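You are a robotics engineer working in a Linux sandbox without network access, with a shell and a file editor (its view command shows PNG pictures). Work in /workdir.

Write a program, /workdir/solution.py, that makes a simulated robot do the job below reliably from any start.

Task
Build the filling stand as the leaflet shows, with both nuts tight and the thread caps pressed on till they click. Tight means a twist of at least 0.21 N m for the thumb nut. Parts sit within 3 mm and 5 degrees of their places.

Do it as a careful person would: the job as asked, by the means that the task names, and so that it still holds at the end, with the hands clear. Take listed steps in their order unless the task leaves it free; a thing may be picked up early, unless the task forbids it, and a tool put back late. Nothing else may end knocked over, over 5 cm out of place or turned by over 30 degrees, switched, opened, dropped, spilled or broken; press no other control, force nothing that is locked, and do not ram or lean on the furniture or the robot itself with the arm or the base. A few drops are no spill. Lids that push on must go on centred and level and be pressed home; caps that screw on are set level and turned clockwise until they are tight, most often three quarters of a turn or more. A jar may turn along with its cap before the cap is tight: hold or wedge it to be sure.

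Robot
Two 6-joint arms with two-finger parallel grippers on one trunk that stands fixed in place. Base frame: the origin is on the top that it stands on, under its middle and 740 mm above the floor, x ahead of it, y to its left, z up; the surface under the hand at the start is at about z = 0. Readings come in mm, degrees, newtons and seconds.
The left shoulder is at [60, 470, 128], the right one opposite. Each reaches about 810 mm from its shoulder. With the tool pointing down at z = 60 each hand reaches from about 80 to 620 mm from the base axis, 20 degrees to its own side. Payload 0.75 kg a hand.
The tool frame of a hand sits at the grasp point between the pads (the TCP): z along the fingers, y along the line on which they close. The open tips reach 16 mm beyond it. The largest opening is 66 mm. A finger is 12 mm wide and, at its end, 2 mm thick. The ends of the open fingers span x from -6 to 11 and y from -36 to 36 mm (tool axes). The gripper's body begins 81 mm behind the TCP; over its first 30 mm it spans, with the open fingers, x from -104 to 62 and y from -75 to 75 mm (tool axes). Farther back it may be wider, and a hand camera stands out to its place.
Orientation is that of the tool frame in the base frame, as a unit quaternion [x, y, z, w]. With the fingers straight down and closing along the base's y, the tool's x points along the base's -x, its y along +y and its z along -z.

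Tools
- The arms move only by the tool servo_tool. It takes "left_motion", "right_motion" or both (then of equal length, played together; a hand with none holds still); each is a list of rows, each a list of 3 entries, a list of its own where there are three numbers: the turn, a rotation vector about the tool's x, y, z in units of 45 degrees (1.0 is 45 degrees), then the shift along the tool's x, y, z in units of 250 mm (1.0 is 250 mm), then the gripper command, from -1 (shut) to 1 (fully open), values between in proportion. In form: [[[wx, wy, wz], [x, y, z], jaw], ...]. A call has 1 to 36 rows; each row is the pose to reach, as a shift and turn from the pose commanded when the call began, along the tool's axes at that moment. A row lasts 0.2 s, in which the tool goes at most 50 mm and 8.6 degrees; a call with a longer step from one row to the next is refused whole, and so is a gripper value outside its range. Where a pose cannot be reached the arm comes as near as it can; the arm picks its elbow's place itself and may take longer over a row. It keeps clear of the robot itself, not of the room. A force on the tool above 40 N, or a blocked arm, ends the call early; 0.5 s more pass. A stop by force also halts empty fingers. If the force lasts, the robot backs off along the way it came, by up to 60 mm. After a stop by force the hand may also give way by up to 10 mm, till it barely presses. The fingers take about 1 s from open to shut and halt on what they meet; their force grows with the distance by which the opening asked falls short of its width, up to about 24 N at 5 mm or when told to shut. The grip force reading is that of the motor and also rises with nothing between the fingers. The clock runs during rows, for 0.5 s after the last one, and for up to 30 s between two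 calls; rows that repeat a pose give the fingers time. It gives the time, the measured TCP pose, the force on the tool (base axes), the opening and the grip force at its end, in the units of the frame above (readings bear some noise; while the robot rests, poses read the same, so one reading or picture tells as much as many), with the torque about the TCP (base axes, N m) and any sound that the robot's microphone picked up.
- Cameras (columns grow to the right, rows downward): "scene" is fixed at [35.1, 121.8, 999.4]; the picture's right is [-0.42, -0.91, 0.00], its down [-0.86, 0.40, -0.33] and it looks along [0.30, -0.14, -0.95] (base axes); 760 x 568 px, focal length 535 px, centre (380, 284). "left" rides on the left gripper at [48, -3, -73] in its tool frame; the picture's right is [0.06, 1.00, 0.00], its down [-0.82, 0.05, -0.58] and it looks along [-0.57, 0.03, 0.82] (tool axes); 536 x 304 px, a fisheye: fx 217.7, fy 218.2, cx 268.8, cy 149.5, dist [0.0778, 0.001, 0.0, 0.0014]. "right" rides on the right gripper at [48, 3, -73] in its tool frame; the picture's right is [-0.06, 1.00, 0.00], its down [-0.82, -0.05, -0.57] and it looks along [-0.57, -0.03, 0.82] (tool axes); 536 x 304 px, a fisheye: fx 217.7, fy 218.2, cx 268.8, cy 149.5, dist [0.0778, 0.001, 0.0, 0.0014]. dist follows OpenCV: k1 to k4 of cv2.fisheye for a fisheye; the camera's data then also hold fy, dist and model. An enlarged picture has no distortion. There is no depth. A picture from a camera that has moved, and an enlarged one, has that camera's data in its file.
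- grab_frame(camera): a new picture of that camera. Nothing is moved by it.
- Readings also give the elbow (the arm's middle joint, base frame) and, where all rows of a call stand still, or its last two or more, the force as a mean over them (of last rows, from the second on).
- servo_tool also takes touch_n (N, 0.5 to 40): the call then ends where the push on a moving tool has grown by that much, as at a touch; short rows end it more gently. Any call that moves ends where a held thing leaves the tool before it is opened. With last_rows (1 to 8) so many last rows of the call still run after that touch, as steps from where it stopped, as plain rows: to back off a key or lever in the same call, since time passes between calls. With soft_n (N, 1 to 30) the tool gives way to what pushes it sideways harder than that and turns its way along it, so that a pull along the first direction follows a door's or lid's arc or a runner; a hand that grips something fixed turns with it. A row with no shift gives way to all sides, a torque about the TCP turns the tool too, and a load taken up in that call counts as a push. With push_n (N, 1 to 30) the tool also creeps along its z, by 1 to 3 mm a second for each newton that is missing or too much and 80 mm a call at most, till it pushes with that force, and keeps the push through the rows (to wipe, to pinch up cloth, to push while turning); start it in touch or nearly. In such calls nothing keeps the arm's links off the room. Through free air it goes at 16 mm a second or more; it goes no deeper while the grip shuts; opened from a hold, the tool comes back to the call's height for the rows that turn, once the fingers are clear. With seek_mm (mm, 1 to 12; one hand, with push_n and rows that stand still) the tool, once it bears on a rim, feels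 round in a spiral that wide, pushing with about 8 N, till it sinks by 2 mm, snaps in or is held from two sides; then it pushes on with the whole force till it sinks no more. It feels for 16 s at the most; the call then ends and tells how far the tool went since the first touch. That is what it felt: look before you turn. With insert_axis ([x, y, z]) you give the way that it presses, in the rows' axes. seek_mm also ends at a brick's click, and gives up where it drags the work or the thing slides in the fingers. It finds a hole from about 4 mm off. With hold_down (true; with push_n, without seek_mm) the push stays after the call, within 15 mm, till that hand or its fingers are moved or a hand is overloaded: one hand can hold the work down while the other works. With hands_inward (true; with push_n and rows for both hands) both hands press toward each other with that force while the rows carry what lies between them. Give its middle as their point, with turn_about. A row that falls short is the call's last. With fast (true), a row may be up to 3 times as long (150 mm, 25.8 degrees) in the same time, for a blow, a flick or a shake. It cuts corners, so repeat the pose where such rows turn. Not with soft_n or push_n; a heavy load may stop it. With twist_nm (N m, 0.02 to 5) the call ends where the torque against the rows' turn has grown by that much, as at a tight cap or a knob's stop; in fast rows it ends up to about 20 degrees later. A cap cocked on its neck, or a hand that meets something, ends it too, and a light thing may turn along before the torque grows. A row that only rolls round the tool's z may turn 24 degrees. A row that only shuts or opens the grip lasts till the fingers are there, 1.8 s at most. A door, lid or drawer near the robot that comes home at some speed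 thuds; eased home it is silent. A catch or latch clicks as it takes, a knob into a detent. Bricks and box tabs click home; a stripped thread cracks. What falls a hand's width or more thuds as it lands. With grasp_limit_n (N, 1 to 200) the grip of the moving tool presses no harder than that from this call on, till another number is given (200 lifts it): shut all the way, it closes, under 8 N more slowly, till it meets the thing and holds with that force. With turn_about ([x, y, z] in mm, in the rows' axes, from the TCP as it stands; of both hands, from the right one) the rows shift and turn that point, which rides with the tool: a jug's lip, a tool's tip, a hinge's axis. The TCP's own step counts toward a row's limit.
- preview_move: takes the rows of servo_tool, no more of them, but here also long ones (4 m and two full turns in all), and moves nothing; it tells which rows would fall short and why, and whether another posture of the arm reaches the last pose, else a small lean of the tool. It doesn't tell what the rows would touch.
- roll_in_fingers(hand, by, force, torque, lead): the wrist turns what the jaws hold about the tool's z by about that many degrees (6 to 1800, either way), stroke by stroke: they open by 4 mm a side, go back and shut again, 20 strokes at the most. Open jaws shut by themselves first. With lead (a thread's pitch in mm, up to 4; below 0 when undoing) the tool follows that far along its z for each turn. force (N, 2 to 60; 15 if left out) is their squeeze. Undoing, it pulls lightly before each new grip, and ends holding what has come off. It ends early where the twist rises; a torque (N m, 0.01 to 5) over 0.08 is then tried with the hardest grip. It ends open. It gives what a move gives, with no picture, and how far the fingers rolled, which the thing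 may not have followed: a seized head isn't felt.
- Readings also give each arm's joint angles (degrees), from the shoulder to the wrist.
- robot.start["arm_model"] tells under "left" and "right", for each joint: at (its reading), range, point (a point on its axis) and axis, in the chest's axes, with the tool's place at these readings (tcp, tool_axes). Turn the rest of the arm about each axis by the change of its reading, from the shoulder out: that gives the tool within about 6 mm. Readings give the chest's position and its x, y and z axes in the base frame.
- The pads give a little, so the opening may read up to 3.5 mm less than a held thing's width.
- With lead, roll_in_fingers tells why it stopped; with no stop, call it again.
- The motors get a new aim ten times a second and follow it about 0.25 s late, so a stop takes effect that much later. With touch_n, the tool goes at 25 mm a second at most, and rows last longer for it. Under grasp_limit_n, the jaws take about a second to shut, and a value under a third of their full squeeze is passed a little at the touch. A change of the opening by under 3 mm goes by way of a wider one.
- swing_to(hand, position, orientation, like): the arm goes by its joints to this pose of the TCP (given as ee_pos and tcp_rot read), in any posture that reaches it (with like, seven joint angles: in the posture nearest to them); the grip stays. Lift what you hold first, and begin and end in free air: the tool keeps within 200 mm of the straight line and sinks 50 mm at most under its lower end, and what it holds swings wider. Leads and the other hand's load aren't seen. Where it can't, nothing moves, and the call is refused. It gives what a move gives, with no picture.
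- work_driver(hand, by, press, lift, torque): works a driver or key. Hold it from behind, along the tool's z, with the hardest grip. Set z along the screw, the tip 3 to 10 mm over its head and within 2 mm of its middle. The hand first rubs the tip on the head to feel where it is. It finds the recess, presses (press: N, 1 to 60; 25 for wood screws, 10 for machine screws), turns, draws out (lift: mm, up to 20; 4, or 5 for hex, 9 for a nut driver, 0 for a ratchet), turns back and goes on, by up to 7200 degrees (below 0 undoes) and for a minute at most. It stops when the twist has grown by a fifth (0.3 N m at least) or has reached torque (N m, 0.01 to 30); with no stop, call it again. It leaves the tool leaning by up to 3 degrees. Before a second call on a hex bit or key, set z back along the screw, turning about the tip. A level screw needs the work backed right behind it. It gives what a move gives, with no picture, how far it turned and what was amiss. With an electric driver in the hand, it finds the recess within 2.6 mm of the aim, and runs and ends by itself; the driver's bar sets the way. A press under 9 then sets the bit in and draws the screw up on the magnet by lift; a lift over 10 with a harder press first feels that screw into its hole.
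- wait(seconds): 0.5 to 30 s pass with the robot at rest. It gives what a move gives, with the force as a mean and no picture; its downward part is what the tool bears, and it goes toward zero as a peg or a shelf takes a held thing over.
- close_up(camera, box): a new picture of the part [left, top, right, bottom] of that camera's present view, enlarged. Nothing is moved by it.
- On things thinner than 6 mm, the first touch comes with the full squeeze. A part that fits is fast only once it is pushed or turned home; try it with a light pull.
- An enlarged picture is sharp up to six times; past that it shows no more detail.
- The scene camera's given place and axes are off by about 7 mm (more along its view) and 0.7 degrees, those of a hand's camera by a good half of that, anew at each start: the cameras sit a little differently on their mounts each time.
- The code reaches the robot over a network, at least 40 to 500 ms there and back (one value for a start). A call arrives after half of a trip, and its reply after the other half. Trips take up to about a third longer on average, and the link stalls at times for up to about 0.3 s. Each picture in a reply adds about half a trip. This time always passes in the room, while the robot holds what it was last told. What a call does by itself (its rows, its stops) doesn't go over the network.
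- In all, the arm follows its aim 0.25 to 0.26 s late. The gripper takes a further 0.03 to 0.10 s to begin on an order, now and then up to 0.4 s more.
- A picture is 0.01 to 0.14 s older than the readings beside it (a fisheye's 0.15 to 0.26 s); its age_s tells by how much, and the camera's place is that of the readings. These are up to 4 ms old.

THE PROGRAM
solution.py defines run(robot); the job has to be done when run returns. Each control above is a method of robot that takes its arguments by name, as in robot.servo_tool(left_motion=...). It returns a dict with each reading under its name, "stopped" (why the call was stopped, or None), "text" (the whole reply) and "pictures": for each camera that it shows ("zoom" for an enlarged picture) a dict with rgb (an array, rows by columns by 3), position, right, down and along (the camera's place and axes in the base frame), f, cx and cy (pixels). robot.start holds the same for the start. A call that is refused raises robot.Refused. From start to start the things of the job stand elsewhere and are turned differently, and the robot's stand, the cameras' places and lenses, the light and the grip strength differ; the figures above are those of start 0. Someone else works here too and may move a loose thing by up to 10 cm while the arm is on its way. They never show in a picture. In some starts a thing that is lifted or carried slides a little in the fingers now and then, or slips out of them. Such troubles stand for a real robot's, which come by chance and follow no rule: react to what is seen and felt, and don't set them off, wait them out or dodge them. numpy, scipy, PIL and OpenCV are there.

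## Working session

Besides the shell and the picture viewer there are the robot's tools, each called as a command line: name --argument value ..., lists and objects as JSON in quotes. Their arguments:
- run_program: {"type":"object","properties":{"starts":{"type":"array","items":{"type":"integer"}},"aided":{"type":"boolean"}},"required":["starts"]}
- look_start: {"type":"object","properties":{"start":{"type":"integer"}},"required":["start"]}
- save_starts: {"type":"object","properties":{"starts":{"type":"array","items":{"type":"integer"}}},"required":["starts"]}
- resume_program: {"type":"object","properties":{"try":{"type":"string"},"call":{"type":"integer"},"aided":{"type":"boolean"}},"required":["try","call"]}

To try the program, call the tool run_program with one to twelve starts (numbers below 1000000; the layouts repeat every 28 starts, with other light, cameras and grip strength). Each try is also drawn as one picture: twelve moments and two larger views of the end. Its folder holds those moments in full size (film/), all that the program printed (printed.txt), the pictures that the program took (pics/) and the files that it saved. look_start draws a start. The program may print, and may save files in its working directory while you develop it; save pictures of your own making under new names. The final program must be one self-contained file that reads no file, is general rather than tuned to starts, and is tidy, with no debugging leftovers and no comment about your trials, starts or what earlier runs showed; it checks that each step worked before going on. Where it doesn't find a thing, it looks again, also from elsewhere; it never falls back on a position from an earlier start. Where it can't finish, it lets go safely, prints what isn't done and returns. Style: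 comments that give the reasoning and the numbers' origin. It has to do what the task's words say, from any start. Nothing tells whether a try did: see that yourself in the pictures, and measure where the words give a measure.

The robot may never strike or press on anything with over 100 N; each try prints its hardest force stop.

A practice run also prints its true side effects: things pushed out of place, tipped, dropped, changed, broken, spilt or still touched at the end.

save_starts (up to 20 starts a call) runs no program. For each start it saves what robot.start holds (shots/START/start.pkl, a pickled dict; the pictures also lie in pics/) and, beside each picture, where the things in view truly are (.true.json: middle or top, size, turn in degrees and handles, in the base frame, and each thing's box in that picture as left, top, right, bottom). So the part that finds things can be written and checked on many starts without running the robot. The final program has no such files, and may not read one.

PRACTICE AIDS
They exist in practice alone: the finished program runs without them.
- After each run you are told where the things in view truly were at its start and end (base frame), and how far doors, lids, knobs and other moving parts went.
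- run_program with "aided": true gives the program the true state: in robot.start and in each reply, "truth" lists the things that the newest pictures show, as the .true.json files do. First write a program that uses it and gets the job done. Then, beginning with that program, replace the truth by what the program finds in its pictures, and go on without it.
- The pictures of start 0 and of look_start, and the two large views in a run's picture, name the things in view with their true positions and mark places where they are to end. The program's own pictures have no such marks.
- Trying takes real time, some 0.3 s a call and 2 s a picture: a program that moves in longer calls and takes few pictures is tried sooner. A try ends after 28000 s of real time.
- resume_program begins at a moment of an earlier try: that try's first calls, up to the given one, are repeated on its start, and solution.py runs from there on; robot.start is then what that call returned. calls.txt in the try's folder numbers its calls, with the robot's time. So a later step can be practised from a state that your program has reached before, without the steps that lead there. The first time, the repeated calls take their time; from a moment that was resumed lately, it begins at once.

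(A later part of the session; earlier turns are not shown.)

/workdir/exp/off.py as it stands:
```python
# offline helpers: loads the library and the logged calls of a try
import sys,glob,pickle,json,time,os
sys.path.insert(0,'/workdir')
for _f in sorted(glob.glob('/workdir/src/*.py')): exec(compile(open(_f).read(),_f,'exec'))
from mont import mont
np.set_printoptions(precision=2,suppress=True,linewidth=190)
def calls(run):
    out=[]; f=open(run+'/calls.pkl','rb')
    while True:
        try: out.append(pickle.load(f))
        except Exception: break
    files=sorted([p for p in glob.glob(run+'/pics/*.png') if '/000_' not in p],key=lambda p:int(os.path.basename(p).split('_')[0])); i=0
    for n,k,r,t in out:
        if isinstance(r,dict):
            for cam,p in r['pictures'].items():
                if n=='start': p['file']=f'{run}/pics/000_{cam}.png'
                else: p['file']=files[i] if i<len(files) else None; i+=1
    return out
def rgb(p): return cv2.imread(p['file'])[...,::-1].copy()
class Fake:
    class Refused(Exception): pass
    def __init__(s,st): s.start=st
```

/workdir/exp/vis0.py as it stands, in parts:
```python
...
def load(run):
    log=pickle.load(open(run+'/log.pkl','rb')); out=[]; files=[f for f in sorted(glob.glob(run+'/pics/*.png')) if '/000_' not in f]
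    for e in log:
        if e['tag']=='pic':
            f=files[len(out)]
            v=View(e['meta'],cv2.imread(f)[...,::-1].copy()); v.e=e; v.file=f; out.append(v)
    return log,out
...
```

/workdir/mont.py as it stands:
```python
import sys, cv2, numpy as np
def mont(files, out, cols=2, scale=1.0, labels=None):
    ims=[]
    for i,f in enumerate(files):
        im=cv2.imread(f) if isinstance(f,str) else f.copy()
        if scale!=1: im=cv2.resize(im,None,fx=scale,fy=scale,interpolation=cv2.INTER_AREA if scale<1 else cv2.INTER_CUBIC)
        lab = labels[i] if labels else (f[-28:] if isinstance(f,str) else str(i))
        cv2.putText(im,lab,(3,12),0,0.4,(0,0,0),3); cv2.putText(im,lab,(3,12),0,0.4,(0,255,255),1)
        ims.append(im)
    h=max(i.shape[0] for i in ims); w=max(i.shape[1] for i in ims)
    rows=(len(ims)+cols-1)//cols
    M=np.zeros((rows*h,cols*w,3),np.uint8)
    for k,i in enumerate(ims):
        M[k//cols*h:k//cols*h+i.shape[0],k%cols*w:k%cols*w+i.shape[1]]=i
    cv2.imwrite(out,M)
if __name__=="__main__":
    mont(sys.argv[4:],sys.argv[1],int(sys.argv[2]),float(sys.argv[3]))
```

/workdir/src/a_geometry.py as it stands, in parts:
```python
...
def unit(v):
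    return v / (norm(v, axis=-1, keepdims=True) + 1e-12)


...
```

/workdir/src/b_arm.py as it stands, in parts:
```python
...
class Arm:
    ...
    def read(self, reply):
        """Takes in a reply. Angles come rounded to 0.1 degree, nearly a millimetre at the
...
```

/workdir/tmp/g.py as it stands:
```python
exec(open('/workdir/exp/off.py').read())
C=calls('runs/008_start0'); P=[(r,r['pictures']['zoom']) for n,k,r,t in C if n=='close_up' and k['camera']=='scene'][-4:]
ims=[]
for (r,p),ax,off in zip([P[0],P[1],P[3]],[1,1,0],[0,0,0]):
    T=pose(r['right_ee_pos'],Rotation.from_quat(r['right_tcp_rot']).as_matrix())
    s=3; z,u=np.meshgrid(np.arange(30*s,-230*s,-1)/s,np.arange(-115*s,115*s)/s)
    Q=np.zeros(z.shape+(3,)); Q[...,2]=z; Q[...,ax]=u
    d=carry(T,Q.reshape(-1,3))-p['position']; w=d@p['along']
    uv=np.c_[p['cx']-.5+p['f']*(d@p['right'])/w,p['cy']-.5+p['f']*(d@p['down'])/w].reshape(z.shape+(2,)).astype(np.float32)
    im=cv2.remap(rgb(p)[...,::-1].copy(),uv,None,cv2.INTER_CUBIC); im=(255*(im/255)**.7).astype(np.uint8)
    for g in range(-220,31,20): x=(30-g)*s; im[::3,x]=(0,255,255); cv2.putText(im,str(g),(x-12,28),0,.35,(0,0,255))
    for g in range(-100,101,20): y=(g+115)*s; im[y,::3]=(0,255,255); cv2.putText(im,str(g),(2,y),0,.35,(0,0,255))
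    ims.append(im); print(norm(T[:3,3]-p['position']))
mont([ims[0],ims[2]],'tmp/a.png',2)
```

View /workdir/tmp/a.png

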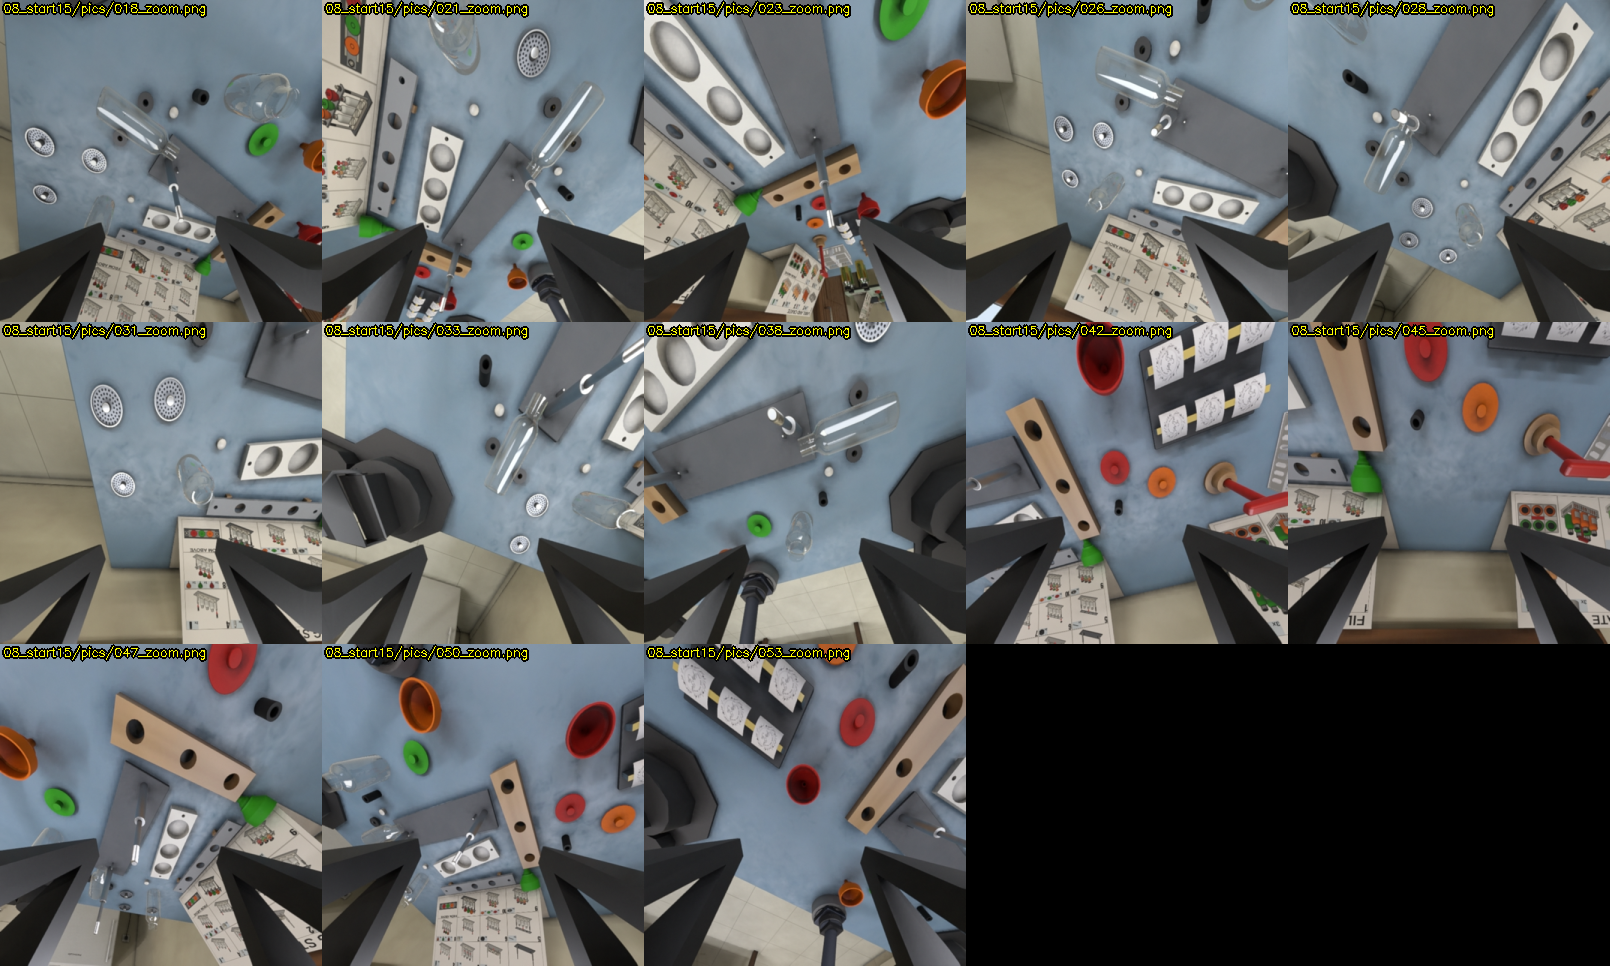

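```bash
cd /workdir; export OMP_NUM_THREADS=1 OPENBLAS_NUM_THREADS=1; sed -i "s/P=\[(r,r\['pictures'\]\['zoom'\]) for n,k,r,t in C if/P=[(C[i-1][2],r['pictures']['zoom']) for i,(n,k,r,t) in enumerate(C) if/" tmp/g.py; python3 tmp/g.py && python3 - <<'E'
exec(open('/workdir/exp/off.py').read())
C=calls('runs/008_start0'); 
for n,k,r,t in C[2:4]+C[9:11]: print(n,list(r.keys()),r['text'][:700])
E
```

```text
630.3819635744665
630.2593275787356
630.9844134366554
swing_to ['stopped', 'text', 'time', 'left_ee_pos', 'left_tcp_rot', 'left_contact_force', 'left_wrist_torque', 'left_gripper_width', 'left_finger_force', 'left_joint angles', 'left_elbow', 'right_ee_pos', 'right_tcp_rot', 'right_contact_force', 'right_wrist_torque', 'right_gripper_width', 'right_finger_force', 'right_joint angles', 'right_elbow', 'chest position', 'chest axes', 'truth', 'pictures'] time: 2.4
left_ee_pos: [343.7, 86.8, 226.4]
left_tcp_rot: [0.001, 1.0, 0.005, -0.004]
left_contact_force: [-3.3, 6.0, -4.5]
left_wrist_torque: [-0.36, -0.17, -0.05]
left_gripper_width: 66.0
left_finger_force: 0.1
left_joint angles: [53.5, 25.8, 0.0, 53.8, 0.0, 101.2, 53.4]
left_elbow: [169.7, 325.1, 375.0]
right_ee_pos: [281.4, -215.1, 316.9]
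right_tcp_rot: [-0.001, 1.0, -0.007, -0.005]
right_contact_force: [-0.4, -1.6, -1.4]
right_wrist_torque: [-0.08, 0.19, 0.02]
right_gripper_width: 65.9
right_finger_force: 0.0
right_joint angles: [49.0, -1.0, 0.0, 74.0, 0.0, 108.0, 48.9]
right_elbow: [98.0, -429.5, 429.4]
chest position: [0.1, -0.1, 128.0]
chest axes: [[1.0, 0.0, 0.0], [0.0, 1.0, 0.0], [
servo_tool ['stopped', 'text', 'time', 'left_ee_pos', 'left_tcp_rot', 'left_contact_force', 'left_wrist_torque', 'left_gripper_width', 'left_finger_force', 'left_joint angles', 'left_elbow', 'right_ee_pos', 'right_tcp_rot', 'right_contact_force', 'right_wrist_torque', 'right_gripper_width', 'right_finger_force', 'right_joint angles', 'right_elbow', "right joints allow a turn about the tool's z of", 'chest position', 'chest axes', 'truth', 'pictures'] time: 6.2
left_ee_pos: [343.6, 86.7, 226.6]
left_tcp_rot: [0.001, 1.0, 0.005, -0.004]
left_contact_force: [-2.8, 3.9, -2.5]
left_wrist_torque: [-0.28, -0.12, -0.04]
left_gripper_width: 66.0
left_finger_force: 0.0
left_joint angles: [53.5, 25.8, 0.0, 53.8, 0.0, 101.2, 53.4]
left_elbow: [169.7, 325.1, 375.0]
right_ee_pos: [229.0, -528.7, 332.4]
right_tcp_rot: [0.086, 0.996, 0.0, 0.001]
right_contact_force: [2.1, 0.9, 5.9]
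right_wrist_torque: [0.21, 0.37, 0.02]
right_gripper_width: 65.9
right_finger_force: 0.0
right_joint angles: [-19.2, -30.0, 0.0, 97.6, 0.0, 112.4, -9.4]
right_elbow: [-31.3, -437.7, 418.5]
right joints allow a turn about the tool's z of: [180.0, -160.0]
chest position: [0.1, 
close_up ['stopped', 'text', '2.67 times; it has an f, cx and cy of its own', 'truth', 'pictures'] 2.67 times; it has an f, cx and cy of its own
close_up ['stopped', 'text', '2.47 times; it has an f, cx and cy of its own', 'truth', 'pictures'] 2.47 times; it has an f, cx and cy of its own
```

View /workdir/tmp/a.png

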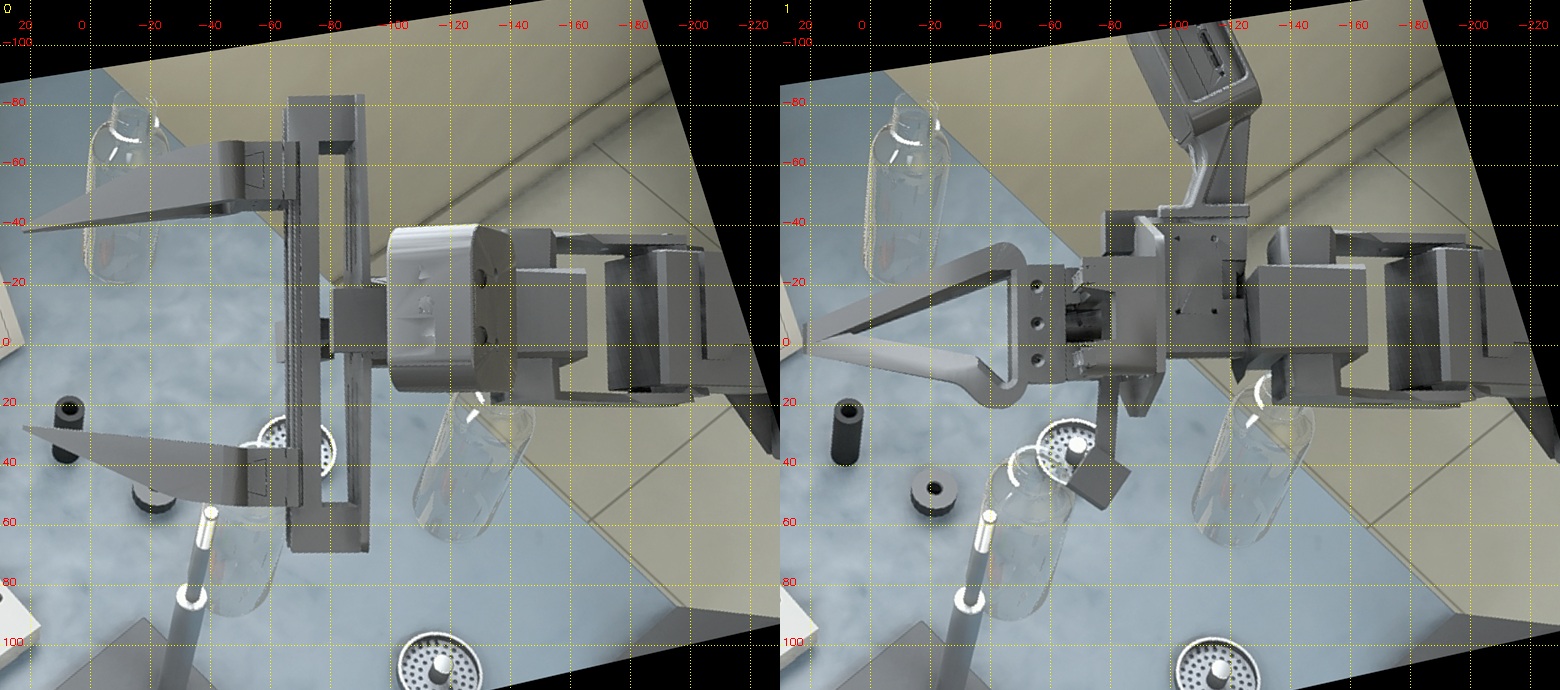

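```bash
cd /workdir; export OMP_NUM_THREADS=1 OPENBLAS_NUM_THREADS=1
cat > tmp/g.py <<'E'
exec(open('/workdir/exp/off.py').read())
ims=[]
def one(n,px,ztop,zmax,half=35,s=7):
    f=f'runs/006_start18/pics/{n}_zoom'; p={k:np.array(v) for k,v in json.load(open(f+'.json')).items()}; im=cv2.imread(f+'.png')
    d=p['along']+p['right']*(px[0]-p['cx'])/p['f']+p['down']*(px[1]-p['cy'])/p['f']; c=p['position']+d*(ztop-p['position'][2])/d[2]; c[2]=0
    e=unit(np.cross(d,Z)); print(n,c,'elev',np.degrees(np.arctan2(-d[2],np.hypot(*d[:2]))))
    u,z=np.meshgrid(np.arange(-half*s,half*s)/s,np.arange(zmax*s,-35*s,-1)/s)
    D=(c+u[...,None]*e+z[...,None]*Z)-p['position']; w=D@p['along']
    uv=np.stack([p['cx']-.5+p['f']*(D@p['right'])/w,p['cy']-.5+p['f']*(D@p['down'])/w],-1).astype(np.float32)
    o=cv2.remap(im,uv,None,cv2.INTER_CUBIC)
    for g in range(-30,zmax,10): y=int((zmax-g)*s); o[y,::5]=(0,255,255); cv2.putText(o,str(g),(2,y),0,.35,(0,0,0))
    for g in range(-30,31,10): o[::5,int((g+half)*s)]=(0,255,255)
    ims.append(o)
k=1/.55
one('003',((639-418)*k,93*k),78,115,s=6); one('002',(235*k,38*k),154,175,s=4.3); one('005',((1471-1254)*k,139*k),18,45,s=6); one('012',((652-418)*k,(811-624)*k),12,40,20,9)
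H=max(i.shape[0] for i in ims); cv2.imwrite('tmp/a.png',np.hstack([np.pad(i,((0,H-i.shape[0]),(0,0),(0,0))) for i in ims]))
E
python3 tmp/g.py
```

```text
003 [ 200.2  -174.95    0.  ] elev 42.030197879760216
002 [ 260.71 -451.42    0.  ] elev 31.76800563590232
005 [ 524.95 -413.46    0.  ] elev 34.559754911883765
012 [177.18 -79.06   0.  ] elev 47.64567787044345Traceback (most recent call last):
  File "/workdir/tmp/g.py", line 15, in <module>
    one('003',((639-418)*k,93*k),78,115,s=6); one('002',(235*k,38*k),154,175,s=4.3); one('005',((1471-1254)*k,139*k),18,45,s=6); one('012',((652-418)*k,(811-624)*k),12,40,20,9)
                                                                                                                                 ~~~^^^^^^^^^^^^^^^^^^^^^^^^^^^^^^^^^^^^^^^^^^^^
  File "/workdir/tmp/g.py", line 12, in one
    for g in range(-30,31,10): o[::5,int((g+half)*s)]=(0,255,255)
                               ~^^^^^^^^^^^^^^^^^^^^^
IndexError: index 360 is out of bounds for axis 1 with size 360
```

View /workdir/tmp/a.png

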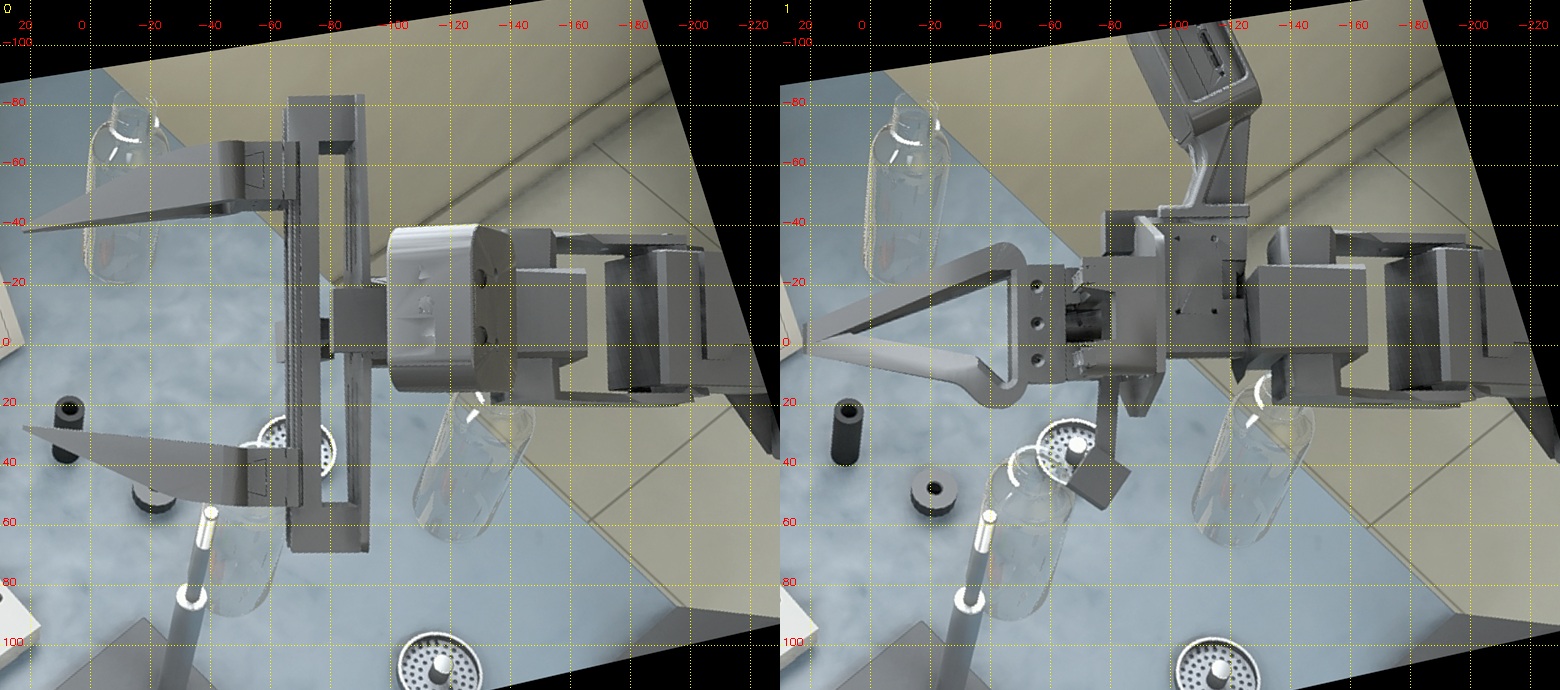

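```bash
cd /workdir; export OMP_NUM_THREADS=1 OPENBLAS_NUM_THREADS=1; rm tmp/a.png; sed -i 's/for g in range(-30,31,10): o/for g in [g for g in range(-30,31,10) if abs(g)<half]: o/' tmp/g.py; python3 tmp/g.py >/dev/null
```

```text
(no output)
```

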